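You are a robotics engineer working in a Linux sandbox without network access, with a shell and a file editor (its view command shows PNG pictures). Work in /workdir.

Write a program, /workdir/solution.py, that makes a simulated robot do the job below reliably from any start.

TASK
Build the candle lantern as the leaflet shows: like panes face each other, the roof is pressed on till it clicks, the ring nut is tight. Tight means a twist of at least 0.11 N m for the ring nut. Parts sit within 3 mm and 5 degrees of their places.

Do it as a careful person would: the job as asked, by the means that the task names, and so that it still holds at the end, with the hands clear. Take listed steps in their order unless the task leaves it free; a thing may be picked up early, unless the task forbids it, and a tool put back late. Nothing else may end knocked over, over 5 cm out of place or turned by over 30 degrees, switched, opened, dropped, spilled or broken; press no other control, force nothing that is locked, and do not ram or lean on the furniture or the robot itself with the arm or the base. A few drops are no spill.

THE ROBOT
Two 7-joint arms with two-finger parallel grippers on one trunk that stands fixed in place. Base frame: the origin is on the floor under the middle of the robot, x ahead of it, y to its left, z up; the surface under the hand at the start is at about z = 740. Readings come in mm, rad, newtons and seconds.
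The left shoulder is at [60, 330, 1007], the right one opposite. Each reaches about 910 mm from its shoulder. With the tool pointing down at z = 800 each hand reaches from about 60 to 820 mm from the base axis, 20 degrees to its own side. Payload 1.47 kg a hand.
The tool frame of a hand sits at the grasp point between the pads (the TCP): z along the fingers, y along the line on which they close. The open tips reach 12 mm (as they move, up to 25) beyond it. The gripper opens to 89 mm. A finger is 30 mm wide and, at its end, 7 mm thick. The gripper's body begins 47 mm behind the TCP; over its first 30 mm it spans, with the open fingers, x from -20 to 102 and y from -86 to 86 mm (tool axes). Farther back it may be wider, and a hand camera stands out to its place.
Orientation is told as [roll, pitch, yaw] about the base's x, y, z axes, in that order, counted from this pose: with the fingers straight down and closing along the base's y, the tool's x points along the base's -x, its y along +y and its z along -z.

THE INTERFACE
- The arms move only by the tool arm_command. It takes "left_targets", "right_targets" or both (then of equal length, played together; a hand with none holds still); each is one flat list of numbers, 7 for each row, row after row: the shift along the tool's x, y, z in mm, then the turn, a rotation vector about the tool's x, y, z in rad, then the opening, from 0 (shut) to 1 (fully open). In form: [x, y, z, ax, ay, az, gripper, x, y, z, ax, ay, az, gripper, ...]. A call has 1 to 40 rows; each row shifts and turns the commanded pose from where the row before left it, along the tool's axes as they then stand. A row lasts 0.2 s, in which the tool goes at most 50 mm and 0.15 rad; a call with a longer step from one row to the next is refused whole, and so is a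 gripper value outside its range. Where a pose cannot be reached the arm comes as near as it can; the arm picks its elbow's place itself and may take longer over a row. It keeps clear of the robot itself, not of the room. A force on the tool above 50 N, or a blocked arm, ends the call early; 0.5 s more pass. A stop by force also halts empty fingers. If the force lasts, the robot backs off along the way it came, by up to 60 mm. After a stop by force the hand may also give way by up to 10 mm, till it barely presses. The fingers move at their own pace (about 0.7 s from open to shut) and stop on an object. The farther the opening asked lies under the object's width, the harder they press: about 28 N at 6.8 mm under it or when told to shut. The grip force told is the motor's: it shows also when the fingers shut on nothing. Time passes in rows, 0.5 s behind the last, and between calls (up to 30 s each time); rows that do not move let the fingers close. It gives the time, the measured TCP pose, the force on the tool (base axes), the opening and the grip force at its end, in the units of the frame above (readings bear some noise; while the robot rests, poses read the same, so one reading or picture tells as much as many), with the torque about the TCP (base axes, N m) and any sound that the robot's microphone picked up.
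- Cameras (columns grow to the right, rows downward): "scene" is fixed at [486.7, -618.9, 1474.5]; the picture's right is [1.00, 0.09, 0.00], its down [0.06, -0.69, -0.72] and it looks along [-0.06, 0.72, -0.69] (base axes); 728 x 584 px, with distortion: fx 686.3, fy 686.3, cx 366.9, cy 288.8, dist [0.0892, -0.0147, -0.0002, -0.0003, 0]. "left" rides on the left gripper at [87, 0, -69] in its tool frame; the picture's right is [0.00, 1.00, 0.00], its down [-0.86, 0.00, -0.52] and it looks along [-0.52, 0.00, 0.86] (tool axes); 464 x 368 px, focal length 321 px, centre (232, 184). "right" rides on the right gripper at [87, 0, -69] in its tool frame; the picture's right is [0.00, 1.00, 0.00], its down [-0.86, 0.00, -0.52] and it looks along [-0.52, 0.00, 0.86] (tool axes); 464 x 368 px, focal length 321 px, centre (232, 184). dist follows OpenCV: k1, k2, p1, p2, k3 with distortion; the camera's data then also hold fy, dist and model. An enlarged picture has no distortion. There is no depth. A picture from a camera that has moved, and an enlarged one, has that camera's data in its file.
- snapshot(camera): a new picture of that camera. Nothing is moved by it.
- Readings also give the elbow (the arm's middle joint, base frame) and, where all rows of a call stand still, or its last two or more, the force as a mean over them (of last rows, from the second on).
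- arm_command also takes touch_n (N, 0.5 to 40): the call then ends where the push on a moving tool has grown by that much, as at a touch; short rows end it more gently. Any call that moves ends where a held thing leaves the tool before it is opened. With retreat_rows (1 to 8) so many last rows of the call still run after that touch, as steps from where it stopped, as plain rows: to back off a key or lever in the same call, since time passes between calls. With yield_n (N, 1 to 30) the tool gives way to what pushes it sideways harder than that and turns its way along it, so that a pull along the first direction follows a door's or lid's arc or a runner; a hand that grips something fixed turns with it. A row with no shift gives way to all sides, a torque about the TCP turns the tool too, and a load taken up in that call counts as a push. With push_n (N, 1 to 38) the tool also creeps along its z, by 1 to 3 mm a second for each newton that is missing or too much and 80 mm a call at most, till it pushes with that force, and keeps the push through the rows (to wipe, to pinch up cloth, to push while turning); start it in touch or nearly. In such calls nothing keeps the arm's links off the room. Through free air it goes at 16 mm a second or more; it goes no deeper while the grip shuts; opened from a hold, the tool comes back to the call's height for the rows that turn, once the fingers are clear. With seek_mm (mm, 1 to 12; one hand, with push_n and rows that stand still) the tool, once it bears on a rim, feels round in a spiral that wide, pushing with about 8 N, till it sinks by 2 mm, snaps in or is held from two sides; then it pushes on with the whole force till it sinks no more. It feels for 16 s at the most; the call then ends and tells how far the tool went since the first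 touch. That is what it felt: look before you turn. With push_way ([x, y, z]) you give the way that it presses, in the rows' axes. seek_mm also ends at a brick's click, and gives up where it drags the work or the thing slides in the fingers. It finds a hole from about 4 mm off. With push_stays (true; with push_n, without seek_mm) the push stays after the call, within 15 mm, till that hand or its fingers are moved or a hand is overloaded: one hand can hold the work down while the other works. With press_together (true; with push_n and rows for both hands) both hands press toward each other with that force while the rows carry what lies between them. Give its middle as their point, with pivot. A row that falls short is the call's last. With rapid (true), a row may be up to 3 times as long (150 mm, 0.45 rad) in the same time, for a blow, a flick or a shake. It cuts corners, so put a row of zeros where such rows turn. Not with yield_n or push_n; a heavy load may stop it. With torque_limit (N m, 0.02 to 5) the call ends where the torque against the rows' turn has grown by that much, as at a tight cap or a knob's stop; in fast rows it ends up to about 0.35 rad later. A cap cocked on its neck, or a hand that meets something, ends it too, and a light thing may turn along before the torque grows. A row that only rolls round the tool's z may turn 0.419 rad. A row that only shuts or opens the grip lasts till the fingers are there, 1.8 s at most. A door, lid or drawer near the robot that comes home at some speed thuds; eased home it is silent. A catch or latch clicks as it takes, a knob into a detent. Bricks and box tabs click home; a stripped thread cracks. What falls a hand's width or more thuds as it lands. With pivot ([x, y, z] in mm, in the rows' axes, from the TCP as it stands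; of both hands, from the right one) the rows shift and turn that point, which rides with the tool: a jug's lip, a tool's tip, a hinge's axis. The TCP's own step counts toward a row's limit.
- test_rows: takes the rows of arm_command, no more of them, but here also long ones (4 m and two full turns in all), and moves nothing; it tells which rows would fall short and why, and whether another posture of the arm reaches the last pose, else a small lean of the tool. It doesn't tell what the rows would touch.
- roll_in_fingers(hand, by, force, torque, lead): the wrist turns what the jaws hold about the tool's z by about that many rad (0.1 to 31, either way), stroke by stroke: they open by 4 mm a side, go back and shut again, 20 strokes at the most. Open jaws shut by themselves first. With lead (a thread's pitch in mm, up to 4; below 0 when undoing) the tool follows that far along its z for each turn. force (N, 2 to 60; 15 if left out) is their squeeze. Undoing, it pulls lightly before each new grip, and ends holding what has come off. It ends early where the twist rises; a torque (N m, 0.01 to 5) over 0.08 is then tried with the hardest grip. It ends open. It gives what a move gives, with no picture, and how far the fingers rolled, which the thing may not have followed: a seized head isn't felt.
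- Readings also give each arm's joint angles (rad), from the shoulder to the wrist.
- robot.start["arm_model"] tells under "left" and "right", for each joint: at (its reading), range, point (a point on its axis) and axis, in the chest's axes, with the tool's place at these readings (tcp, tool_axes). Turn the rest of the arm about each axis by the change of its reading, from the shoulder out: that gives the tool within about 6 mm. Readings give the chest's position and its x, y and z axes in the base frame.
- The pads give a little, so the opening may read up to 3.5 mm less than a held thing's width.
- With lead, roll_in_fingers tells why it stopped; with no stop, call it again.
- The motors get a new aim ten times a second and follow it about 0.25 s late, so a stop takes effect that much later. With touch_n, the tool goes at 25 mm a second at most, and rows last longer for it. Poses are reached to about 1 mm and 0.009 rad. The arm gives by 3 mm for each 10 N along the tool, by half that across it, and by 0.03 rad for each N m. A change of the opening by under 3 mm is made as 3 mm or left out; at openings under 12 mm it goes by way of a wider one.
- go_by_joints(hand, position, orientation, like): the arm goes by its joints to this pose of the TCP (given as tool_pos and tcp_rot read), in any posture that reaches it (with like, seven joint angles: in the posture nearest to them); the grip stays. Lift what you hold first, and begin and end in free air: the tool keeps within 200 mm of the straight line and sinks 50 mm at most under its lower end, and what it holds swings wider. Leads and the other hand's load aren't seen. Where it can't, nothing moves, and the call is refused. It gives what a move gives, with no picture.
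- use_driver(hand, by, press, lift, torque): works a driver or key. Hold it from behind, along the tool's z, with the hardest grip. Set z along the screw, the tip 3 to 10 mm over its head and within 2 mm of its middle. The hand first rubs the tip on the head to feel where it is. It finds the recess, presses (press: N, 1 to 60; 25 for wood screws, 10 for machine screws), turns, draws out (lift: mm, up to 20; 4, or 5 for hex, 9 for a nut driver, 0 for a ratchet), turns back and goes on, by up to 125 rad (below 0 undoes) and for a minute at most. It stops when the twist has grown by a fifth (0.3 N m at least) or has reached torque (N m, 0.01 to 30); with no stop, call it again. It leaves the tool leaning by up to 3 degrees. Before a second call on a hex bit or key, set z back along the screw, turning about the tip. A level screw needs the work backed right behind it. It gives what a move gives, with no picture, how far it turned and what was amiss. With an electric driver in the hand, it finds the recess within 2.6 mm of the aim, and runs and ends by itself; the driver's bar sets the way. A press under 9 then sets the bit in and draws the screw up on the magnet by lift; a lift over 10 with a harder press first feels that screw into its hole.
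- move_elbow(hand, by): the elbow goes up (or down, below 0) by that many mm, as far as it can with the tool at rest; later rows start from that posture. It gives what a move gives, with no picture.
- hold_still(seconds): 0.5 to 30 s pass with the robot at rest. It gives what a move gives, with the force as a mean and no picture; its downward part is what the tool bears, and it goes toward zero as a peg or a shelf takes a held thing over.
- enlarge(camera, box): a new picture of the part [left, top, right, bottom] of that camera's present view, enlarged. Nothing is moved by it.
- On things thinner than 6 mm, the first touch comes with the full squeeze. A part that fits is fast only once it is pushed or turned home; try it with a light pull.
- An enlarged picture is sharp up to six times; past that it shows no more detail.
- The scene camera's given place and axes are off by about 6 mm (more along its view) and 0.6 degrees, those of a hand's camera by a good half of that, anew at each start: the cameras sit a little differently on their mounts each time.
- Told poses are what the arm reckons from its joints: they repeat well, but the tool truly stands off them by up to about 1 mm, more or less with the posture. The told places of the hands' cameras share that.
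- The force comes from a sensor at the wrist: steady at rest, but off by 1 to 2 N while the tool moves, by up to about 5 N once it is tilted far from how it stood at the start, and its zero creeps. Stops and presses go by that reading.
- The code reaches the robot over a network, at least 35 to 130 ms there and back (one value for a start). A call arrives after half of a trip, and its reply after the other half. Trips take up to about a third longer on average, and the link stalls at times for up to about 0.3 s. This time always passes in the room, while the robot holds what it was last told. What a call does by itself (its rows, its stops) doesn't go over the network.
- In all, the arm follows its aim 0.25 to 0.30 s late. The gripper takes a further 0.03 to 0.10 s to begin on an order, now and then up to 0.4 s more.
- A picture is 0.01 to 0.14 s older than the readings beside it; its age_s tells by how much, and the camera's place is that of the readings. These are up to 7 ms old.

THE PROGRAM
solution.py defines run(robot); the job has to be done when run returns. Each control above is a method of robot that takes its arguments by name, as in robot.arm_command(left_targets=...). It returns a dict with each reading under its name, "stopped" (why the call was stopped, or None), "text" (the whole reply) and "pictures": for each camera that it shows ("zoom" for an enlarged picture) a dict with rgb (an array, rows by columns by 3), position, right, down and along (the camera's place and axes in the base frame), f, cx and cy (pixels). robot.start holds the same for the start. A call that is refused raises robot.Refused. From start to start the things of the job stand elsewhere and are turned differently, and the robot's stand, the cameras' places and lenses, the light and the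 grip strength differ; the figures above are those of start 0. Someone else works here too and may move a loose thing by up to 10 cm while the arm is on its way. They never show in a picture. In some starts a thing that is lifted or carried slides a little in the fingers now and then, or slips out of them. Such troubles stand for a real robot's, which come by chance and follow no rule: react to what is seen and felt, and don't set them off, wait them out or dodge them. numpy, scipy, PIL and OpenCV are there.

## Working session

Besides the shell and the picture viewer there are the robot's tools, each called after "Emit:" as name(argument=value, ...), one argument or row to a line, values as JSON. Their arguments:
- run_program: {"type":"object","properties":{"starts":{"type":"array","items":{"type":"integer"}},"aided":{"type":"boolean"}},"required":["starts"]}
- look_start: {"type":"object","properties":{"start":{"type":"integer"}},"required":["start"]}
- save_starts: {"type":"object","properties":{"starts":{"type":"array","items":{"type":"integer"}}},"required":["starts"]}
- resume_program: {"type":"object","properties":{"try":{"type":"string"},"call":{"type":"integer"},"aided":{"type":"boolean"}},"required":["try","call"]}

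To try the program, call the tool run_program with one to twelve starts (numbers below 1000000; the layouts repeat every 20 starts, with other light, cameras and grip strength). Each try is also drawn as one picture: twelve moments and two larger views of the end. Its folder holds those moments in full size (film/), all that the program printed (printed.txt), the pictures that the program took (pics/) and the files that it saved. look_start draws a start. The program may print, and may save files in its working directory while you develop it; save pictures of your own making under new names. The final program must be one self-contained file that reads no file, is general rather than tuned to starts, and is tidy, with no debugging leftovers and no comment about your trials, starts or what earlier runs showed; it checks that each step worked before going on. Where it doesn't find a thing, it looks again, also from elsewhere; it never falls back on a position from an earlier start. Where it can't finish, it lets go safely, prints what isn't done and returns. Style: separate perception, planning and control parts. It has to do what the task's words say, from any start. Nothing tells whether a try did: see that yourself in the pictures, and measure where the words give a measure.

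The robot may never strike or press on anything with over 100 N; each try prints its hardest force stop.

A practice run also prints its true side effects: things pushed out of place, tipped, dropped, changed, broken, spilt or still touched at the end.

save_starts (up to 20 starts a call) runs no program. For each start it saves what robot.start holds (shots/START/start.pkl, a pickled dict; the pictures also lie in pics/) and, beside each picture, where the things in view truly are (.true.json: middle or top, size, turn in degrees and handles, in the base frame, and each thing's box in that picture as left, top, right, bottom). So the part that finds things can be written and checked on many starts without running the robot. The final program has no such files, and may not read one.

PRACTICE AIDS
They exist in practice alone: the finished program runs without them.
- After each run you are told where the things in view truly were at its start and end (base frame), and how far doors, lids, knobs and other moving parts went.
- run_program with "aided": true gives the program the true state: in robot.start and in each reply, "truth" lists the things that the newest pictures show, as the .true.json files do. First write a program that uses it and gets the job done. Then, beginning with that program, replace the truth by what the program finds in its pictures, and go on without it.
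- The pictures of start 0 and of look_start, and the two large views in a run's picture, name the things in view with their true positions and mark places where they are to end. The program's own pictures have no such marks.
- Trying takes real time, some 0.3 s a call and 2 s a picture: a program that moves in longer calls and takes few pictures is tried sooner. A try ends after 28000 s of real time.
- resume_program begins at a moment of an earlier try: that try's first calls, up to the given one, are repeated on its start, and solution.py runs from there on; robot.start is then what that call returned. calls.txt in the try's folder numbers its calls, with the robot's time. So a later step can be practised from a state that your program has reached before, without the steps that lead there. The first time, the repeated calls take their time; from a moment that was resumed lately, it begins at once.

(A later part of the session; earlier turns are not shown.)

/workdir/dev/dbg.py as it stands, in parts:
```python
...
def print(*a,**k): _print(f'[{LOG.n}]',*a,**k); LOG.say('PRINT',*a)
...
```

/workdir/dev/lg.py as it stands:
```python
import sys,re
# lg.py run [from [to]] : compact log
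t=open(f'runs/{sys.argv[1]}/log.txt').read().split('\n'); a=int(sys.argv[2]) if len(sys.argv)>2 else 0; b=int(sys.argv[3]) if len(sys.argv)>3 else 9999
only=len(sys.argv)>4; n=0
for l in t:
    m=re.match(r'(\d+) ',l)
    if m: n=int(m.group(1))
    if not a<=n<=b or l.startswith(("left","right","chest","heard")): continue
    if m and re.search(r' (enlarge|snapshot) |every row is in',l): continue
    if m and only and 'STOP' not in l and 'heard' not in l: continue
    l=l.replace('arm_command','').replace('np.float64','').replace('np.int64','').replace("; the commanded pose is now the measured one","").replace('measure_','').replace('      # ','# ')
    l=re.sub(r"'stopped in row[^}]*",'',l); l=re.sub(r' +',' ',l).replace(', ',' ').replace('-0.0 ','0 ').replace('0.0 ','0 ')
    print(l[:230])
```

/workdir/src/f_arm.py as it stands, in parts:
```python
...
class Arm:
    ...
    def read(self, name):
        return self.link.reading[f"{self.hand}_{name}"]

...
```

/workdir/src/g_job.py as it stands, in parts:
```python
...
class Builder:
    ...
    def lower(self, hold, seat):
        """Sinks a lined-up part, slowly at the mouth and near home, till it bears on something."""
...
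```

```bash
cd /workdir && python3 dev/lg.py 050_start1074 0 20 x | cut -c1-200 | head -30; grep -n "def calibrate" -A32 src/c_vision.py; ls runs/050_start1074 | head -30 | tr '\n' ' '
```

```text
220:def calibrate(shots):
221-    """Finds where a hand's camera really sits from (picture data, opening) pairs that show its fingers."""
222-    mount, widths, quality = CAMERA_MOUNT, [width for _, width in shots], 0.0
223-
224-    def sighting(shot, width):
225-        picture = Picture(shot, np.eye(4), mount, width, None)
226-        return picture, finger_tips(width), picture.silhouette(finger_roots(width), np.eye(4))
227-
228-    for reach in (7.0, 2.5, 0.6, 0.6):
229-        sightings = [sighting(shot, width) for (shot, _), width in zip(shots, widths)]
230-        spread = (3, 3, 3, 0.006, 0.006, 0.006)
231-        fit = fit_outlines(sightings, np.eye(4), "dark", spread, reach, about=mount, tolerance=0.1)
232-        mount, quality = inverse(fit.pose) @ mount, fit.quality
233-        if reach < 3:
234-            for told in {width for _, width in shots}:
235-                same = [k for k, (_, width) in enumerate(shots) if width == told]
236-                correction = opening_error([sighting(shots[k][0], widths[k]) for k in same])
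237-                for k in same:
238-                    widths[k] = min(widths[k] + correction, told + 0.8)
239-    return Fit(mount, quality, fit.count)
240-
241-
242-def opening_error(sightings):
243-    """By how much the fingers stand wider than their pictures were drawn."""
244-    slopes, offsets = [], []
245-    for picture, tips, hidden in sightings:
246-        points, spots, normals = outline(picture, tips, np.eye(4), hidden)
247-        if len(points):
248-            advance = (finger_advance(picture.width + 0.1) - finger_advance(picture.width)) / 0.1
249-            wider = points + np.outer(np.sign(points[:, 1]) / 2, Y) + advance * Z
250-            slopes.append(np.sum((picture.project(wider) - spots) * normals, 1))
251-            offsets.append(nearest_edges(picture.contrast("dark"), spots, normals, 3.0)[0])
252-    slopes, offsets = np.concatenate(slopes), np.concatenate(offsets)
calls.txt film film.png fit_0034_001.jpg fit_0034_002.jpg fit_0040_003.jpg fit_0041_004.jpg fit_0043_005.jpg fit_0044_006.jpg fit_0055_007.jpg fit_0055_008.jpg fit_0061_009.jpg fit_0061_010.jpg fit_0061_011.jpg fit_0061_012.jpg fit_0061_013.jpg fit_0061_014.jpg fit_0061_015.jpg fit_0061_016.jpg fit_0061_017.jpg fit_0061_018.jpg fit_0061_019.jpg fit_0061_020.jpg fit_0061_021.jpg fit_0061_022.jpg fit_0061_023.jpg fit_0061_024.jpg fit_0062_025.jpg fit_0064_026.jpg fit_0065_027.jpg 
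```

```bash
cd /workdir && python3 - <<'E'
import glob,re
import numpy as np
for d in sorted(glob.glob('runs/049_*')+glob.glob('runs/050_*')):
    fs=glob.glob(d+'/**/log.txt',recursive=True)
    t=open(fs[0]).read()
    ex={}
    for m in re.finditer(r'STEP lower (\w+(?: pane)?) True excess (\S+)',t):
        ex.setdefault(m.group(1).split()[-1],[]).append(float(m.group(2)))
    cal=[l[:110] for l in t.splitlines() if 'calib' in l.lower()]
    print(d[5:],{k:v for k,v in ex.items()})
E
```

```text
049_start1009 {'cup': [0.1], 'candle': [0.3], 'pane': [-0.0, 0.0, -3.0, 1.8], 'roof': [1.9], 'cowl': [1.0], 'nut': [6.2]}
049_start1012 {'cup': [0.6], 'candle': [0.5], 'pane': [-2.0, -0.4, 4.1, -1.9], 'roof': [2.5], 'cowl': [1.4], 'nut': [6.5]}
049_start1021 {'cup': [-0.8], 'candle': [0.2], 'pane': [0.7, 0.0, 0.5, 0.2], 'roof': [2.2], 'cowl': [1.2], 'nut': [6.8]}
049_start1024 {'cup': [0.2], 'candle': [0.5], 'pane': [1.0, 0.6, 0.1, 0.4], 'roof': [2.5], 'cowl': [1.2], 'nut': [6.6]}
049_start1026 {'cup': [3.2, -1.1], 'candle': [1.1], 'pane': [1.8, 0.6, 0.6, 0.5], 'roof': [2.0], 'cowl': [1.0], 'nut': [7.5]}
049_start1027 {'cup': [1.6], 'candle': [0.6], 'pane': [-0.0, 0.7, 0.1, 1.0], 'roof': [2.1], 'cowl': [1.3], 'nut': [6.5]}
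049_start1030 {'cup': [0.2], 'candle': [0.3], 'pane': [1.2, 0.5, 0.8, 0.2], 'roof': [2.1], 'cowl': [0.9], 'nut': [6.5]}
049_start1033 {'cup': [-0.0], 'candle': [-0.1], 'pane': [1.2, 0.3, -0.1, 0.3], 'roof': [2.1], 'cowl': [1.0], 'nut': [6.3]}
049_start1035 {'cup': [0.8], 'candle': [1.0], 'pane': [0.3, -0.1, 0.2, 0.2], 'roof': [2.2], 'cowl': [1.0], 'nut': [5.3]}
049_start1037 {'cup': [0.1], 'candle': [0.2], 'pane': [3.0, 0.9, 1.1, 0.7], 'roof': [2.5], 'cowl': [1.6], 'nut': [6.4]}
049_start1042 {'cup': [0.4], 'candle': [0.7], 'pane': [0.8, 0.9, 1.4, 1.0], 'roof': [3.0], 'cowl': [1.4], 'nut': [6.3]}
049_start1048 {'cup': [-0.9], 'candle': [1.6], 'pane': [0.1, -0.2, 0.3, -0.2], 'roof': [2.0], 'cowl': [0.3], 'nut': [6.0]}
050_start1060 {'cup': [-0.1], 'candle': [0.6], 'pane': [-0.3, 0.0, 0.3, -0.1], 'roof': [1.8], 'cowl': [0.6], 'nut': [6.0]}
050_start1061 {'cup': [4.3, 4.5], 'candle': [-0.2], 'pane': [0.8, 0.7, 4.4, 0.2], 'roof': [1.9], 'cowl': [0.7], 'nut': [6.0]}
050_start1063 {'cup': [0.5], 'candle': [0.3], 'pane': [4.0, 0.5, 0.6, -0.1], 'roof': [1.8], 'cowl': [4.3, 0.8], 'nut': [6.4]}
050_start1065 {'cup': [4.2, 1.9], 'candle': [1.0], 'pane': [0.3, -1.1, -0.2, 0.4], 'roof': [2.0], 'cowl': [18.9, 0.9], 'nut': [6.0]}
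050_start1066 {'cup': [0.0], 'candle': [0.8], 'pane': [0.3, 1.3, 0.7, -0.0], 'roof': [1.5], 'cowl': [0.7], 'nut': [6.5]}
050_start1067 {'cup': [0.3], 'candle': [0.3], 'pane': [0.3, 0.7, 0.6, 1.0], 'roof': [2.3], 'cowl': [1.1], 'nut': [6.8]}
050_start1069 {'cup': [0.5], 'candle': [1.1], 'pane': [1.2, 0.4, 0.6, 0.7], 'roof': [2.1], 'cowl': [1.2], 'nut': [6.7]}
050_start1070 {'cup': [2.0], 'candle': [0.2], 'pane': [1.0, 0.4, 0.5, -0.3], 'roof': [1.7], 'cowl': [0.7], 'nut': [5.3]}
050_start1071 {'cup': [-0.9], 'candle': [0.4], 'pane': [1.4, 0.5, 0.9, 0.4], 'roof': [1.9], 'cowl': [0.9], 'nut': [6.5]}
050_start1074 {'cup': [-1.2], 'candle': [-0.2], 'pane': [-1.7, -6.5, -5.4, -5.9], 'roof': [-5.2], 'cowl': [-6.6], 'nut': [5.1]}
050_start1076 {'cup': [0.3], 'candle': [0.6], 'pane': [0.7, 0.5, 0.5, 0.9], 'roof': [2.2], 'cowl': [1.0], 'nut': [6.1]}
050_start1079 {'cup': [0.3], 'candle': [0.1], 'pane': [1.1, 0.3, 0.6, 1.5], 'roof': [2.6], 'cowl': [1.4], 'nut': [6.6]}
```

```bash
cd /workdir && python3 dev/lg.py 050_start1074 140 330 x | grep -v "in_hand" | cut -c1-170 | head -60; grep -n "calib\|fit ? \|mount" runs/050_start1074/log.txt | head -5 | cut -c1-200
```

```text
# STEP lower orange pane False excess -12.3 xy [0.3 0.1] load [ 0.5 0.5 0.3 -0.14 0.06 -0.03]
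# PRINT Looking again as the orange pane does not go home.
148 229.1 {'touch_n': 4.0} Lx19 [469.5 286.5 825.3] [-0.002 0 -3.138] F[-0.1 -0.1 0.2] T[0 -0.01 0.01] w2.9/25.3 q[0.1 0 0 0.1] STOP stopped in row 18 (left hand): touch
# fit lantern_in_place dark q0.64 n286 d[-0.39 -0.25 -2.36] r[-0. -0. -0.09] at[451.2 30.8 743.76] yaw3.1
# SURVEY [452. 31. 800.] True True [('roof' 399 -185 768) ('cowl' 347 -5 746) ('nut_' 541 -88 748) ('green pane' 480 185 792) ('green pane' 480 237 792) ('orange pane' 48
# ===== orange pane cpu 8
# PLAN orange pane left>left wound 3.2/0.8 room 8/60
# fit thing orange q0.72 n87 d[ 6.17 -0.11 -0.31] r[ 0. -0. -0.12] at[475.73 281.66 745.69] yaw-0.1
# fit thing orange q0.42 n93 d[ 1.01 -0.37 0.09] r[0. 0. 2.3] at[481.09 288.93 746.09] yaw2.3
# fit thing orange q0.69 n105 d[-0.62 3.71 -0.41] r[ 3.04 -0.9 -0.23] at[480.19 283.48 763.67] yaw-0.3
# fit thing orange q0.40 n96 d[-1.88 0.05 0.03] r[ 0.33 -0.58 1.11] at[478.67 283.63 764.04] yaw1.1
# fit thing orange q0.41 n98 d[-1.72 0.16 -0.15] r[ 0.44 -0.82 0.19] at[479.02 295.82 763.86] yaw0.2
# fit thing orange q0.54 n103 d[0.3 0.29 0.07] r[ 0.52 -0.01 -0.48] at[480.38 302.01 764.07] yaw-0.5
# fit thing orange q0.39 n95 d[ 0.32 -0.35 0.18] r[ 0.83 -0.04 0.43] at[480.44 289.63 746.16] yaw0.4
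# fit thing orange q0.52 n128 d[ 2.05 -4.47 -0.12] r[-0.6 0.54 0.14] at[481.69 284.34 745.86] yaw0.1
# fit thing orange q0.34 n98 d[ 2.18 0.32 -0.07] r[0.84 0.12 1. ] at[480.05 290.47 754.25] yaw0.8
# fit thing orange q0.49 n97 d[ 1.01 -0.71 -0.13] r[-0.1 -0.58 0.53] at[483.66 288.43 754.11] yaw0.5
# fit thing orange q0.42 n96 d[ 0.76 -0.93 -0.26] r[ 0.75 -0.7 0.53] at[488.05 289.07 755.2 ] yaw0.3
# fit thing orange q0.48 n95 d[ 0.02 -0.5 -0.16] r[ 0.06 -0.6 0.86] at[473.91 288.69 755.04] yaw0.9
# fit thing orange q0.35 n101 d[ 2.54 0.48 -0.2 ] r[ 1.07 -0.27 0.61] at[498.56 290.76 756.49] yaw0.3
# fit thing orange q0.42 n96 d[-2.7 -0.65 0.25] r[-0.28 -0.44 1.65] at[462. 288.08 756.77] yaw1.6
# fit thing orange q0.42 n104 d[0.45 0.04 0.02] r[ 0.24 -0.21 1.06] at[503.41 289.8 757.97] yaw1.0
# fit thing orange q0.39 n92 d[2.21 0.41 0.16] r[0.59 0.13 0.89] at[459.47 289.94 758.09] yaw1.1
# fit thing orange q0.36 n107 d[0.69 0.15 0.11] r[0.17 0.15 1.1 ] at[511.2 289.9 759.87] yaw1.0
# fit thing orange q0.41 n85 d[ 0.04 -0.13 0.08] r[-0.19 -0.13 0.38] at[449.67 288.92 759.84] yaw0.3
# fit thing orange q0.39 n108 d[ 0.84 -0.61 0.03] r[0.34 0.04 1.15] at[517.12 289.32 761.68] yaw1.0
# fit thing orange q0.45 n84 d[ 1.33 -0.59 -0.19] r[0.59 0.11 1.14] at[445.09 288.78 761.51] yaw1.4
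# fit thing orange q0.36 n110 d[-0.14 -0.36 0.05] r[ 0.68 -0.25 0.96] at[521.75 289.8 764.23] yaw0.6
# fit thing orange q0.38 n82 d[ 1.76 0.25 -0.16] r[-0.06 -0.73 -0.94] at[440.72 289.86 763.64] yaw-1.0
# HELD orange pane est d[-3.6 0. 0. ] r[0. 0. 0.] | true d[-2. 0.3 -0.7] tilt 0 yaw -0
# fit lantern dark q0.94 n366 d[-2.62 0.36 0.1 ] r[ 0. -0. -0.6] at[448.97 31.4 746.23] yaw2.6
# HELD orange pane est d[-3.6 0. 0. ] r[0. 0. 0.] | true d[-1.6 -0.4 -0.3] tilt 0 yaw 0
# fit lantern dark q0.95 n385 d[0.11 0.35 0.13] r[ 0. -0. 0.06] at[449.08 31.75 746.36] yaw2.7
185 290.9 {'touch_n': 5.0} Lx20 [448.4 -14.8 829.9] [0.003 0.001 0.051] F[0.3 -0.1 0.3] T[0.01 0.03 0.0] w2.9/25.0 q[0.7 0.1 0 -2.3] STOP stopped in row 20 (left hand): t
# STEP lower orange pane True excess -6.5 xy [ 0.8 -0.2] load [ 0.2 0. 1. -0.01 0.02 0.02]
# STEP settle orange pane True excess -6.5 xy load [ 0.2 0. 1. -0.01 0.02 0.02]
# ===== green pane cpu 9
# PLAN green pane left>left wound 0.2/2.3 room 8/60
# fit thing green q0.76 n92 d[-0.67 1.97 0.1 ] r[ 0. -0. -0.1] at[476.46 232.6 746.1 ] yaw-0.1
# fit thing green q0.40 n88 d[-1.24 0.58 0.02] r[ 0. -0. -2.13] at[478.84 237.88 746.02] yaw-2.1
# fit thing green q0.36 n99 d[ 1.8 0.36 -0.16] r[-0.33 0.12 -0.53] at[481.78 225.39 763.84] yaw-0.5
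# fit thing green q0.55 n102 d[-1.57 0.69 0.31] r[ 0.23 -0.06 1.44] at[478.56 232.18 764.31] yaw1.4
# fit thing green q0.48 n96 d[-0.32 -0.12 -0.03] r[-0.56 -0.01 0.14] at[479.76 242.73 763.98] yaw0.1
# fit thing green q0.52 n95 d[-3.53 -0.21 -0.22] r[-0.56 -0.38 -0.76] at[476.85 248.64 763.78] yaw-0.8
# fit thing green q0.34 n89 d[2.85 0.06 0.06] r[-0.33 0.57 0.41] at[482.48 237.09 746.07] yaw0.4
# fit thing green q0.86 n96 d[-4.62 -1.52 0.63] r[-0.79 0.32 -0.15] at[475.2 235.14 746.61] yaw-0.2
# fit thing green q0.74 n102 d[-0.03 -3. -0.13] r[-0.57 0.42 2.71] at[477.61 234.31 754.13] yaw2.8
# fit thing green q0.34 n94 d[ 0.84 -1.55 0.36] r[ 0.78 -1.01 -0.9 ] at[483.84 236.53 754.53] yaw-0.7
# fit thing green q0.84 n99 d[-1.25 -4.7 0.11] r[-2.92 1.23 2.35] at[484.57 230.74 755.24] yaw3.0
# fit thing green q0.70 n96 d[-1.89 -2.47 -0.14] r[-0.14 -0.92 -3.46] at[472.27 235.38 755. ] yaw-3.5
# fit thing green q0.76 n98 d[-1.51 -3.07 -0.58] r[-1.15 0.88 3.5 ] at[493.62 234.1 755.84] yaw3.8
# fit thing green q0.81 n104 d[-3.72 -0.06 -0.37] r[ 2.46 -1.81 -4.49] at[462.15 240.12 755.93] yaw-3.8
# fit thing green q0.34 n91 d[ 0.97 -0.76 0.03] r[ 0.29 0.32 -0.8 ] at[503.52 236.57 757.85] yaw-0.9
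# fit thing green q0.35 n103 d[-1.63 -1.15 0.71] r[ 0.88 -3.19 -2.2 ] at[458.24 237.35 757.89] yaw-1.9
# fit thing green q0.39 n85 d[ 0.23 -1.27 -0.21] r[ 0.05 -0.04 -0.51] at[510.89 235.93 759.59] yaw-0.5
# fit thing green q0.42 n104 d[ 0.2 -0.69 0.14] r[ 0.42 -1.08 -1.73] at[450.57 237.42 759.64] yaw-1.6
# fit thing green q0.33 n81 d[ 1.76 -0.4 0.23] r[0.07 0.08 0.01] at[518.02 236.96 761.86] yaw-0.0
# fit thing green q0.32 n110 d[ 1.36 -1.29 0.16] r[-0.12 -0.24 -0.7 ] at[445.37 236.15 761.74] yaw-0.8
# fit thing green q0.34 n80 d[0.69 0.02 0.23] r[-0.12 -0.18 0.16] at[522.53 237.31 764.37] yaw0.2
# fit thing green q0.33 n107 d[ 1.13 -0.19 0.07] r[-0.04 -0.56 -1.37] at[439.97 237.61 763.93] yaw-1.4
760:535 907.3 arm_command {'torque_limit': 0.06} Lx24 [449.2, 33.6, 951.4] [-0.005, 0.009, 1.428] F[-0.4, 0.6, 0.7] T[-0.04, 0.01, -0.05] w6.0/27.6 q[0.3, 0.4, -0.0, -1.0] STOP stopped in row 5 (left 
```

```bash
cd /workdir && sed -n 1,219p src/c_vision.py
```

```text
# ======================================================================================
# Perception: pictures, colours, and fitting a shape's outline to a picture
# ======================================================================================

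CAMERA_TILT = 0.54323
CAMERA_MOUNT = pose((86.6, 0, -69.5), np.column_stack([Y, turn(-CAMERA_TILT * Y) @ -X, turn(-CAMERA_TILT * Y) @ Z]))
PICTURE_SIZE = np.array([464, 368])

Fit = namedtuple("Fit", "pose quality count")


def ramp(value, zero, one):
    return np.clip((value - zero) / (one - zero), 0, 1)


def log_colours(rgb):
    """Redness, yellowness and brightness, as log ratios that shading leaves alone."""
    log = np.log(rgb + 12.0)
    return log[..., 0] - log[..., 1], log[..., 1] - log[..., 2], log.mean(-1)


def commonest_tint(rgb):
    """Redness and yellowness of the surface that fills most of a picture."""
    tints = np.column_stack([channel.ravel() for channel in log_colours(cv2.blur(rgb, (5, 5))[::3, ::3])[:2]])
    counts, reds, yellows = np.histogram2d(*tints.T, bins=np.arange(-0.2, 0.6, 0.01))
    counts[:, yellows[:-1] < 0.09] = 0
    red, yellow = np.unravel_index(cv2.GaussianBlur(counts, (0, 0), 1.0).argmax(), counts.shape)
    near = np.linalg.norm(tints - (reds[red], yellows[yellow]), axis=1) < 0.04
    return np.median(tints[near], axis=0)


def disc(radius):
    return cv2.getStructuringElement(cv2.MORPH_ELLIPSE, (2 * int(radius) + 1,) * 2)


def hulls(pixels, solid):
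    """For each convex piece, the indices of the corners that form its outline."""
    return [start + cv2.convexHull(pixels[start:end].astype(np.float32), returnPoints=False)[:, 0]
            for start, end in solid.spans]


def paint(pixels, solid, shape):
    mask = np.zeros(shape, np.uint8)
    for hull in hulls(pixels, solid):
        cv2.fillConvexPoly(mask, np.round(np.clip(pixels[hull], -2e4, 2e4) * 16).astype(np.int32), 1, cv2.LINE_8, 4)
    return mask


class Picture:
    """A picture with its camera's pose; `hidden` marks what the hand's own fingers cover."""

    def __init__(self, shot, tool, mount, width, tint):
        self.rgb = cv2.GaussianBlur(shot["rgb"].astype(np.float32), (0, 0), 0.8)
        self.shape = self.rgb.shape[:2]
        self.focal = shot["f"]
        self.centre = np.array([shot["cx"], shot["cy"]]) - 0.5
        self.tool, self.camera, self.width, self.tint = tool, tool @ mount, width, tint

    def project(self, points):
        seen = carry(inverse(self.camera), points)
        return self.focal * seen[..., :2] / np.maximum(seen[..., 2:], 5.0) + self.centre

    def on_level(self, pixels, z):
        pixels = np.atleast_2d(pixels)
        rays = np.column_stack([(pixels - self.centre) / self.focal, np.ones(len(pixels))]) @ self.camera[:3, :3].T
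        return self.camera[:3, 3] + rays * (z - self.camera[2, 3]) / np.minimum(rays[:, 2:], -0.05)

    def scale(self, point):
        """Pixels per mm at a point."""
        return self.focal / max(carry(inverse(self.camera), point)[2], 20.0)

    def shows(self, points):
        spots = self.project(points).round().astype(int)
        return np.all((spots >= 0) & (spots < self.shape[::-1])) and not self.hidden[spots[:, 1], spots[:, 0]].any()

    def sample(self, image, points):
        """An image's values where the points of a row, or of several rows, appear."""
        spots = self.project(points).astype(np.float32)
        values = cv2.remap(image, *np.atleast_2d(spots[..., 0], spots[..., 1]), cv2.INTER_LINEAR, borderMode=cv2.BORDER_REPLICATE)
        return values.reshape(spots.shape[:-1] + image.shape[2:])

    def silhouette(self, solid, at):
        return paint(self.project(carry(at, solid.points)), solid, self.shape)

    @cached_property
    def hidden(self):
        fingers = Solid(finger_tips(self.width).pieces + finger_roots(self.width).pieces)
        return cv2.dilate(self.silhouette(fingers, self.tool), disc(2 + self.focal / 250))

    @cached_property
    def colours(self):
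        """Redness, yellowness and brightness, counted from the table's."""
        red, yellow, bright = log_colours(self.rgb)
        red, yellow = red - self.tint[0], yellow - self.tint[1]
        table = (np.hypot(red, yellow) < 0.05).astype(np.float32)
        usual = np.median(bright[table > 0]) if table.mean() > 0.02 else np.percentile(bright, 85)
        size = (int(self.focal / 4),) * 2
        local = (cv2.blur(table * bright, size) + 0.02 * usual) / (cv2.blur(table, size) + 0.02)
        return red, yellow, bright - local

    def likeness(self, colour):
        """For each pixel, from 0 to 1, how well it has the named colour."""
        red, yellow, bright = self.colours
        hue, strength = np.degrees(np.arctan2(yellow, red)), np.hypot(red, yellow)

        def tinted(low, high, least):
            return ramp(hue, low - 4, low + 4) * ramp(hue, high + 4, high - 4) * ramp(strength, 0.7 * least, 1.3 * least)

        if colour == "dark":
            return np.maximum(ramp(yellow, -0.06, -0.12) * ramp(bright, -0.05, -0.25),
                              ramp(bright, -0.7, -1.0) * ramp(yellow, 0.12, 0.04))
        if colour == "pale":
            return ramp(bright - 4 * yellow, 0.15, 0.35) * ramp(bright, -0.45, -0.25) * ramp(strength, 0.3, 0.22)
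        if colour == "table":
            return ramp(strength, 0.075, 0.045) * ramp(bright, -0.7, -0.5)
        return tinted(*{"brass": (61, 100, 0.27), "copper": (10, 50, 0.28), "orange": (30, 72, 0.42),
                        "green": (100, 170, 0.25), "rack": (5, 170, 0.09)}[colour])

    def contrast(self, colour):
        """A picture that is higher on things of that colour than on what lies round them."""
        if colour == "dark":
            return -self.rgb.mean(2) / 100
        red, yellow, bright = self.colours
        return {"pale": 0.5 * bright - 3 * np.abs(yellow + 0.12), "brass": yellow, "copper": red, "green": yellow - red,
                "orange": red + yellow, "rack": np.hypot(red, yellow) - 0.3 * bright}[colour].astype(np.float32)


def cover(picture, bodies):
    """What the fingers and the given (solid, pose) pairs take up in a picture."""
    mask = np.zeros(picture.shape, np.uint8)
    for solid, at in bodies:
        mask |= picture.silhouette(solid, at)
    return picture.hidden | cv2.dilate(mask, disc(1 + picture.focal / 200))


def outline(picture, solid, at, hidden):
    """Evenly spaced points of the solid's visible outline: their place on the solid, pixel and normal."""
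    pixels = picture.project(carry(at, solid.points))
    points, normals = [], []
    for start in hulls(pixels, solid):
        end = np.roll(start, -1)
        sides = pixels[end] - pixels[start]
        lengths = np.linalg.norm(sides, axis=1) + 1e-9
        passed = np.r_[0, np.cumsum(lengths)]
        marks = np.arange(2.0, min(passed[-1], 8000), 4.0)
        side = np.searchsorted(passed, marks) - 1
        share = ((marks - passed[side]) / lengths[side])[:, None]
        points.append(solid.points[start[side]] * (1 - share) + solid.points[end[side]] * share)
        normals.append(sides[side][:, ::-1] * (1, -1) / lengths[side, None])
    points, normals = np.vstack(points), np.vstack(normals)
    spots = picture.project(carry(at, points))
    size = np.array(picture.shape[::-1])
    covered = paint(pixels, solid, picture.shape)
    keep = np.all((spots > 4) & (spots < size - 5), axis=1)
    for mask, reach in ((hidden, 0), (hidden, 3), (covered, 1.5), (covered, 4)):
        column, row = np.clip(np.round(spots + reach * normals).astype(int), 0, size - 1).T
        keep &= mask[row, column] == 0
    return points[keep], spots[keep], normals[keep]


def nearest_edges(image, spots, normals, reach):
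    """Along each normal, the offset and strength of the best edge. A grey image has to fall outward."""
    steps = np.arange(-reach - 1, reach + 1.01, 0.5)
    grid = (spots[:, None] + steps[:, None] * normals[:, None]).astype(np.float32)
    profiles = cv2.remap(image, grid[..., 0], grid[..., 1], cv2.INTER_CUBIC, borderMode=cv2.BORDER_REPLICATE)
    falls = profiles[:, :-2] - profiles[:, 2:]
    if falls.ndim == 3:
        falls = np.linalg.norm(falls, axis=2) / 170
    steps = steps[1:-1]
    best = (falls * np.exp(-0.5 * (steps / reach) ** 2))[:, 1:-1].argmax(1) + 1
    before, peak, after = (falls[np.arange(len(best)), best + k] for k in (-1, 0, 1))
    offsets = steps[best] + 0.5 * np.clip(0.5 * (before - after) / np.minimum(before - 2 * peak + after, -1e-9), -1, 1)
    return offsets, peak


def fit_outlines(sightings, at, colour, spread, reach, about=None, tolerance=0.35):
    """Moves a pose till the outline lies on the pictures' edges.

    sightings: (picture, solid, hidden mask) triples. spread: how far the pose may be off along and about
    the axes of `about`. reach: how far (mm) to search for edges. The quality is the share of the outline
    that ends within `tolerance` (mm) of an edge.
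    """
    about = pose(at[:3, 3]) if about is None else about
    relative, spread = inverse(about) @ at, np.maximum(spread, 1e-6)
    contrasts = [picture.contrast(colour) for picture, _, _ in sightings]
    change, quality, count = np.zeros(6), 0.0, 0
    reaches = [reach, reach, reach / 2, reach / 4, reach / 8, 0, 0, 0]
    for reach in reaches:
        at = about @ pose(change[:3], turn(change[3:])) @ relative
        slopes, offsets, widths, good = [], [], [], []
        for (picture, solid, hidden), contrast in zip(sightings, contrasts):
            points, spots, normals = outline(picture, solid, at, hidden)
            if len(points) == 0:
                continue
            scale = picture.scale(carry(at, points.mean(0)))
            search = max(reach * scale, 2.5)
            offset, strength = nearest_edges(contrast if reach or colour == "dark" else picture.rgb, spots, normals, search)
            points = carry(at, points)
            seen = carry(inverse(picture.camera), points)
            pull = np.column_stack([normals, -np.sum(normals * seen[:, :2], 1) / seen[:, 2]]) * picture.focal / seen[:, 2:]
            pull = pull @ picture.camera[:3, :3].T @ about[:3, :3]
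            arms = carry(inverse(about), points) - change[:3]
            sharp = strength > 0.012
            slopes.append(np.hstack([pull, np.cross(arms, pull)])[sharp])
            offsets.append(offset[sharp])
            widths.append(np.full(sharp.sum(), search / 4))
            good.append(sharp & (np.abs(offset) < np.clip(tolerance * scale, 0.8, 1.8)))
        if sum(map(len, offsets)) < 8:
            return Fit(at, 0.0, 0)
        slopes, offsets, widths, good = map(np.concatenate, (slopes, offsets, widths, good))
        step = np.zeros(6)
        for _ in range(6):
            weights = 1 / (1 + ((offsets - slopes @ step) / widths) ** 2) / (2 * widths) ** 2
            step = np.linalg.solve(slopes.T @ (slopes * weights[:, None]) + np.diag(spread ** -2.0),
                                   slopes.T @ (weights * offsets) - change / spread ** 2)
        change, quality, count = change + step, good.mean(), len(good)
    return Fit(about @ pose(change[:3], turn(change[3:])) @ relative, quality, count)
```

```bash
cd /workdir && for r in 050_start1074 050_start1076 050_start1060; do echo $r; grep -E "fit (calibrate|lantern|thing)|SURVEY" runs/$r/log.txt | cut -c1-190 | head -14; done; grep -n "TABLE" src/*.py | cut -c1-170
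```

```text
050_start1074
      # SURVEY [466.  28. 794.] True True [('cup', 369, 188, 754), ('candle', 609, 128, 767), ('roof', 399, -184, 768), ('cowl', 347, -5, 746), ('nut_', 540, -88, 748), ('green pane', 480, 1
      # fit lantern_in_place dark q0.64 n286 d[-0.39 -0.25 -2.36] r[-0.   -0.   -0.09] at[451.2   30.8  743.76] yaw3.1
      # SURVEY [452.  31. 800.] True True [('roof', 399, -185, 768), ('cowl', 347, -5, 746), ('nut_', 541, -88, 748), ('green pane', 480, 185, 792), ('green pane', 480, 237, 792), ('orange p
      # fit lantern_in_place dark q0.67 n164 d[ 3.44 -0.75 -2.02] r[ 0.   -0.   -0.09] at[450.69  30.94 744.59] yaw2.6
      # SURVEY [447.  32. 801.] True True [('roof', 385, -182, 768), ('cowl', 347, -5, 746), ('nut_', 541, -88, 748)]
      # fit lantern_in_place dark q0.66 n163 d[ 3.39 -0.44 -1.68] r[ 0.  -0.  -0.2] at[450.64  31.25 744.93] yaw2.5
      # SURVEY [447.  32. 801.] True True [('roof', 386, -185, 768), ('cowl', 347, -5, 746), ('nut_', 541, -88, 748)]
      # fit lantern_in_place dark q0.61 n249 d[ 0.87  0.22 -3.13] r[0.   0.   0.13] at[447.92  32.   743.24] yaw2.5
      # SURVEY [447.  32. 800.] True True [('cowl', 380, -180, 746), ('nut_', 541, -88, 748)]
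      # fit lantern_in_place dark q0.59 n258 d[ 1.76 -0.52 -3.11] r[0.   0.   0.02] at[447.22  31.84 743.27] yaw2.4
      # SURVEY [445.  32. 800.] True True [('nut_', 340, -119, 747)]
050_start1076
      # SURVEY [553. -12. 794.] True True [('cup', 407, -162, 754), ('candle', 394, 140, 767), ('roof', 559, -230, 768), ('cowl', 358, 50, 746), ('nut_', 314, -261, 748), ('green pane', 473,
050_start1060
      # SURVEY [505.  12. 794.] True True [('cup', 388, 97, 754), ('candle', 357, 23, 767), ('roof', 455, -144, 768), ('cowl', 332, -97, 746), ('nut_', 303, -189, 748), ('green pane', 475, 1
src/b_solid.py:103:TABLE = 740.0
src/c_vision.py:292:    near_edge = picture.on_level(pixels_of(table)[::7], TABLE)[:, 0].min()
src/c_vision.py:293:    spots = [(patch, picture.on_level(pixels_of(patch), TABLE + 54))
src/c_vision.py:351:    spots = picture.on_level(pixels_of(patch), TABLE + middle[2])
src/c_vision.py:352:    x, y, _ = picture.on_level(pixels_of(patch).mean(0), TABLE + middle[2])[0]
src/c_vision.py:360:    rough = slid([upright(x, y, TABLE, yaw) @ pose(-middle * (1, 1, 0)) @ rest for yaw in yaws], reach)
src/c_vision.py:371:        scale = picture.scale(picture.on_level(picture.centre, TABLE)[0])
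src/c_vision.py:385:            rims.append(picture.on_level(pixels_of(rim), TABLE)[:, :2])
src/c_vision.py:398:    return board, upright(0, 0, TABLE, yaw) @ pose(((along.min() + along.max()) / 2, offset, 0))
src/c_vision.py:442:    spots = np.vstack([picture.on_level(pixels_of(votes > 0.3), TABLE + height)
src/c_vision.py:452:        middles[:, 2] = np.maximum(middles[:, 2], TABLE + np.abs(turns.as_matrix()[:, 2]) @ np.ptp(PANE.points, axis=0) / 2)
src/d_bench.py:187:        return fit.quality - 0.1 * abs(fit.pose[2, 0]) - max(TABLE - Thing(kind, fit.pose).lowest, 0) / 30
src/e_plan.py:23:    return pose(min(thing.lowest - TABLE - CARRY_HEIGHT - 8, LOOKING[2, 3]) * Z)
src/e_plan.py:202:    grid = [np.array((x, y, TABLE + 10)) for x in range(240, 660, 20) for y in range(-300, 301, 20)
src/e_plan.py:228:        at = shifted(turned(set_down.pose, set_down.middle, yaw), (*(spot - set_down.middle)[:2], TABLE - set_down.lowest))
src/e_plan.py:241:    return upright(spot[0], spot[1], TABLE, hold.arm.bearing(pose(spot)) + hold.arm.side * 1.2)
src/e_plan.py:275:    lowest = max(TABLE + CARRY_HEIGHT - swept[:, 2].min(), min(start[2, 3], goal[2, 3]))
```

```bash
cd /workdir && for r in 050_start1074 050_start1076; do echo $r; grep -E "# (fit|CAL|MOUNT|calib)" runs/$r/log.txt | grep -v in_hand | cut -c7-150 | head -22; done; grep -n "calib" dev/dbg.py
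```

```text
050_start1074
# fit measure_thing brass q0.72 n178 d[-2.45 -0.93  2.52] r[-0.  0. -0.] at[365.42 189.95 742.52] yaw-0.0
# fit measure_thing brass q0.78 n180 d[-3.61  1.04  3.05] r[-0. -0.  0.] at[365.11 189.53 743.05] yaw0.0
# fit measure_lantern dark q0.84 n317 d[-4.23  0.68  5.47] r[ 0.   -0.   -2.25] at[461.31  28.69 745.47] yaw4.3
# fit measure_lantern dark q0.97 n295 d[-0.24 -0.47  0.82] r[ 0.   -0.    0.05] at[461.07  28.22 746.29] yaw4.4
# fit measure_thing pale q0.73 n171 d[-2.02 -2.19  3.36] r[-0. -0.  0.] at[600.41 133.19 743.36] yaw0.0
# fit measure_thing pale q0.60 n169 d[-0.46 -0.81  0.66] r[-0.  0. -0.] at[608.23 126.96 740.66] yaw-0.0
# fit measure_lantern dark q0.90 n313 d[0.08 0.28 0.03] r[ 0.   -0.   -0.06] at[461.15  28.5  746.33] yaw4.3
# fit measure_lantern dark q0.88 n284 d[-0.32 -0.06 -0.06] r[ 0.   -0.    0.06] at[460.83  28.44 746.27] yaw4.4
# fit measure_thing orange q0.86 n91 d[-0.22  0.51  0.47] r[-0.    0.    0.23] at[469.34 339.01 746.47] yaw0.2
# fit measure_thing orange q0.74 n87 d[ 4.31 -2.14 -0.23] r[ 0.   -0.   -0.22] at[484.39 339.17 745.77] yaw-0.2
# fit measure_lantern dark q0.87 n324 d[ 0.5  -0.1  -0.49] r[ 0.   -0.   -0.19] at[461.33  28.34 745.78] yaw4.2
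# fit measure_thing orange q0.95 n91 d[-0.45  0.55  0.77] r[-0.   0.   0.4] at[469.15 286.64 746.77] yaw0.4
# fit measure_thing orange q0.69 n87 d[ 4.82 -2.41 -0.24] r[ 0.   -0.   -0.12] at[484.9  286.9  745.76] yaw-0.1
# fit measure_lantern dark q0.95 n350 d[-1.71  1.04  0.4 ] r[ 0.  -0.   1.2] at[459.62  29.37 746.18] yaw5.4
# fit measure_lantern dark q0.96 n393 d[ 0.18 -0.05  0.14] r[ 0.   -0.   -0.05] at[459.8   29.32 746.33] yaw5.3
# fit measure_lantern dark q0.94 n359 d[-2.1   0.42  0.21] r[ 0.   -0.   -0.82] at[457.7   29.75 746.54] yaw4.5
# fit measure_lantern dark q0.95 n362 d[-2.76  0.61 -0.19] r[ 0.   -0.   -0.56] at[454.95  30.36 746.35] yaw3.9
# fit measure_lantern dark q0.96 n392 d[-0.18 -0.02 -0.26] r[ 0.   -0.    0.02] at[454.76  30.35 746.09] yaw4.0
# fit measure_lantern dark q0.94 n362 d[-3.21  0.63  0.1 ] r[ 0.   -0.   -0.74] at[451.55  30.98 746.18] yaw3.2
# fit measure_lantern dark q0.93 n384 d[ 0.03  0.07 -0.06] r[ 0.   -0.   -0.01] at[451.59  31.04 746.12] yaw3.2
# fit lantern_in_place dark q0.64 n286 d[-0.39 -0.25 -2.36] r[-0.   -0.   -0.09] at[451.2   30.8  743.76] yaw3.1
# fit measure_thing orange q0.72 n87 d[ 6.17 -0.11 -0.31] r[ 0.   -0.   -0.12] at[475.73 281.66 745.69] yaw-0.1
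050_start1076
# fit measure_thing brass q1.00 n175 d[ 0.06 -0.06  0.  ] r[-0.  0.  0.] at[ 406.87 -162.23  740.  ] yaw0.0
# fit measure_thing brass q1.00 n175 d[0.03 0.27 0.02] r[-0.  0.  0.] at[ 406.86 -162.22  740.02] yaw0.0
# fit measure_lantern dark q0.93 n306 d[ 0.81 -0.02 -0.55] r[-0.    0.   -0.44] at[553.7  -12.1  739.45] yaw19.6
# fit measure_lantern dark q0.95 n264 d[-0.24 -0.37 -0.15] r[-0.    0.    0.06] at[553.46 -12.47 739.3 ] yaw19.6
# fit measure_thing pale q1.00 n167 d[ 0.39  0.11 -0.25] r[ 0. -0.  0.] at[394.18 139.68 739.75] yaw0.0
# fit measure_thing pale q1.00 n167 d[ 0.15  0.12 -0.25] r[ 0. -0.  0.] at[394.18 139.68 739.75] yaw0.0
# fit measure_lantern dark q0.84 n291 d[-0.84  0.13  0.47] r[0.   0.   0.04] at[552.61 -12.34 739.76] yaw19.7
# fit measure_lantern dark q0.85 n245 d[-0.11 -0.    0.15] r[-0.    0.   -0.04] at[552.51 -12.34 739.91] yaw19.6
# fit measure_thing orange q0.99 n89 d[-1.88  0.46 -0.21] r[ 0.    0.   -0.16] at[473.67 238.38 745.79] yaw-0.2
# fit measure_thing orange q0.99 n91 d[ 0.25 -0.46 -0.2 ] r[ 0.   -0.   -0.16] at[473.68 238.38 745.8 ] yaw-0.2
# fit measure_lantern dark q0.91 n310 d[ 0.18 -0.49 -0.7 ] r[-0.    0.    0.08] at[552.69 -12.83 739.22] yaw19.7
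# fit measure_thing orange q0.98 n89 d[-1.27  0.35 -0.25] r[ 0.    0.   -0.13] at[473.85 186.3  745.75] yaw-0.1
# fit measure_thing orange q0.98 n91 d[ 0.42 -0.54 -0.24] r[ 0.    0.   -0.14] at[473.85 186.31 745.76] yaw-0.1
# fit measure_lantern dark q0.83 n351 d[-0.15 -0.03  0.34] r[-0.   -0.   -0.07] at[552.54 -12.86 739.56] yaw19.6
# fit measure_thing green q0.97 n90 d[ 0.57  0.4  -0.4 ] r[ 0.    0.   -0.06] at[474.    82.09 745.6 ] yaw-0.1
# fit measure_thing green q0.97 n91 d[ 0.6  -0.75 -0.4 ] r[ 0.    0.   -0.06] at[474.03  82.09 745.6 ] yaw-0.1
# fit measure_lantern dark q0.85 n315 d[-0.3   0.58 -0.25] r[0.   0.   0.12] at[552.24 -12.28 739.31] yaw19.7
# fit measure_thing green q0.98 n90 d[ 0.36  0.55 -0.38] r[-0.    0.   -0.13] at[474.66 133.77 745.62] yaw-0.1
# fit measure_thing green q0.98 n94 d[ 1.28 -1.07 -0.4 ] r[ 0.    0.   -0.14] at[474.71 133.77 745.6 ] yaw-0.1
# fit measure_lantern dark q0.90 n317 d[ 1.22 -0.44 -0.14] r[-0.   0.  -0.1] at[553.47 -12.72 739.17] yaw19.6
# fit measure_thing dark q0.99 n298 d[ 0.21  0.15 -0.14] r[-0.   -0.    1.61] at[ 559.24 -230.26  739.86] yaw18.2
# fit measure_thing dark q0.99 n298 d[-0.14 -0.24 -0.14] r[-0.   -0.    1.61] at[ 559.24 -230.26  739.86] yaw18.2
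```

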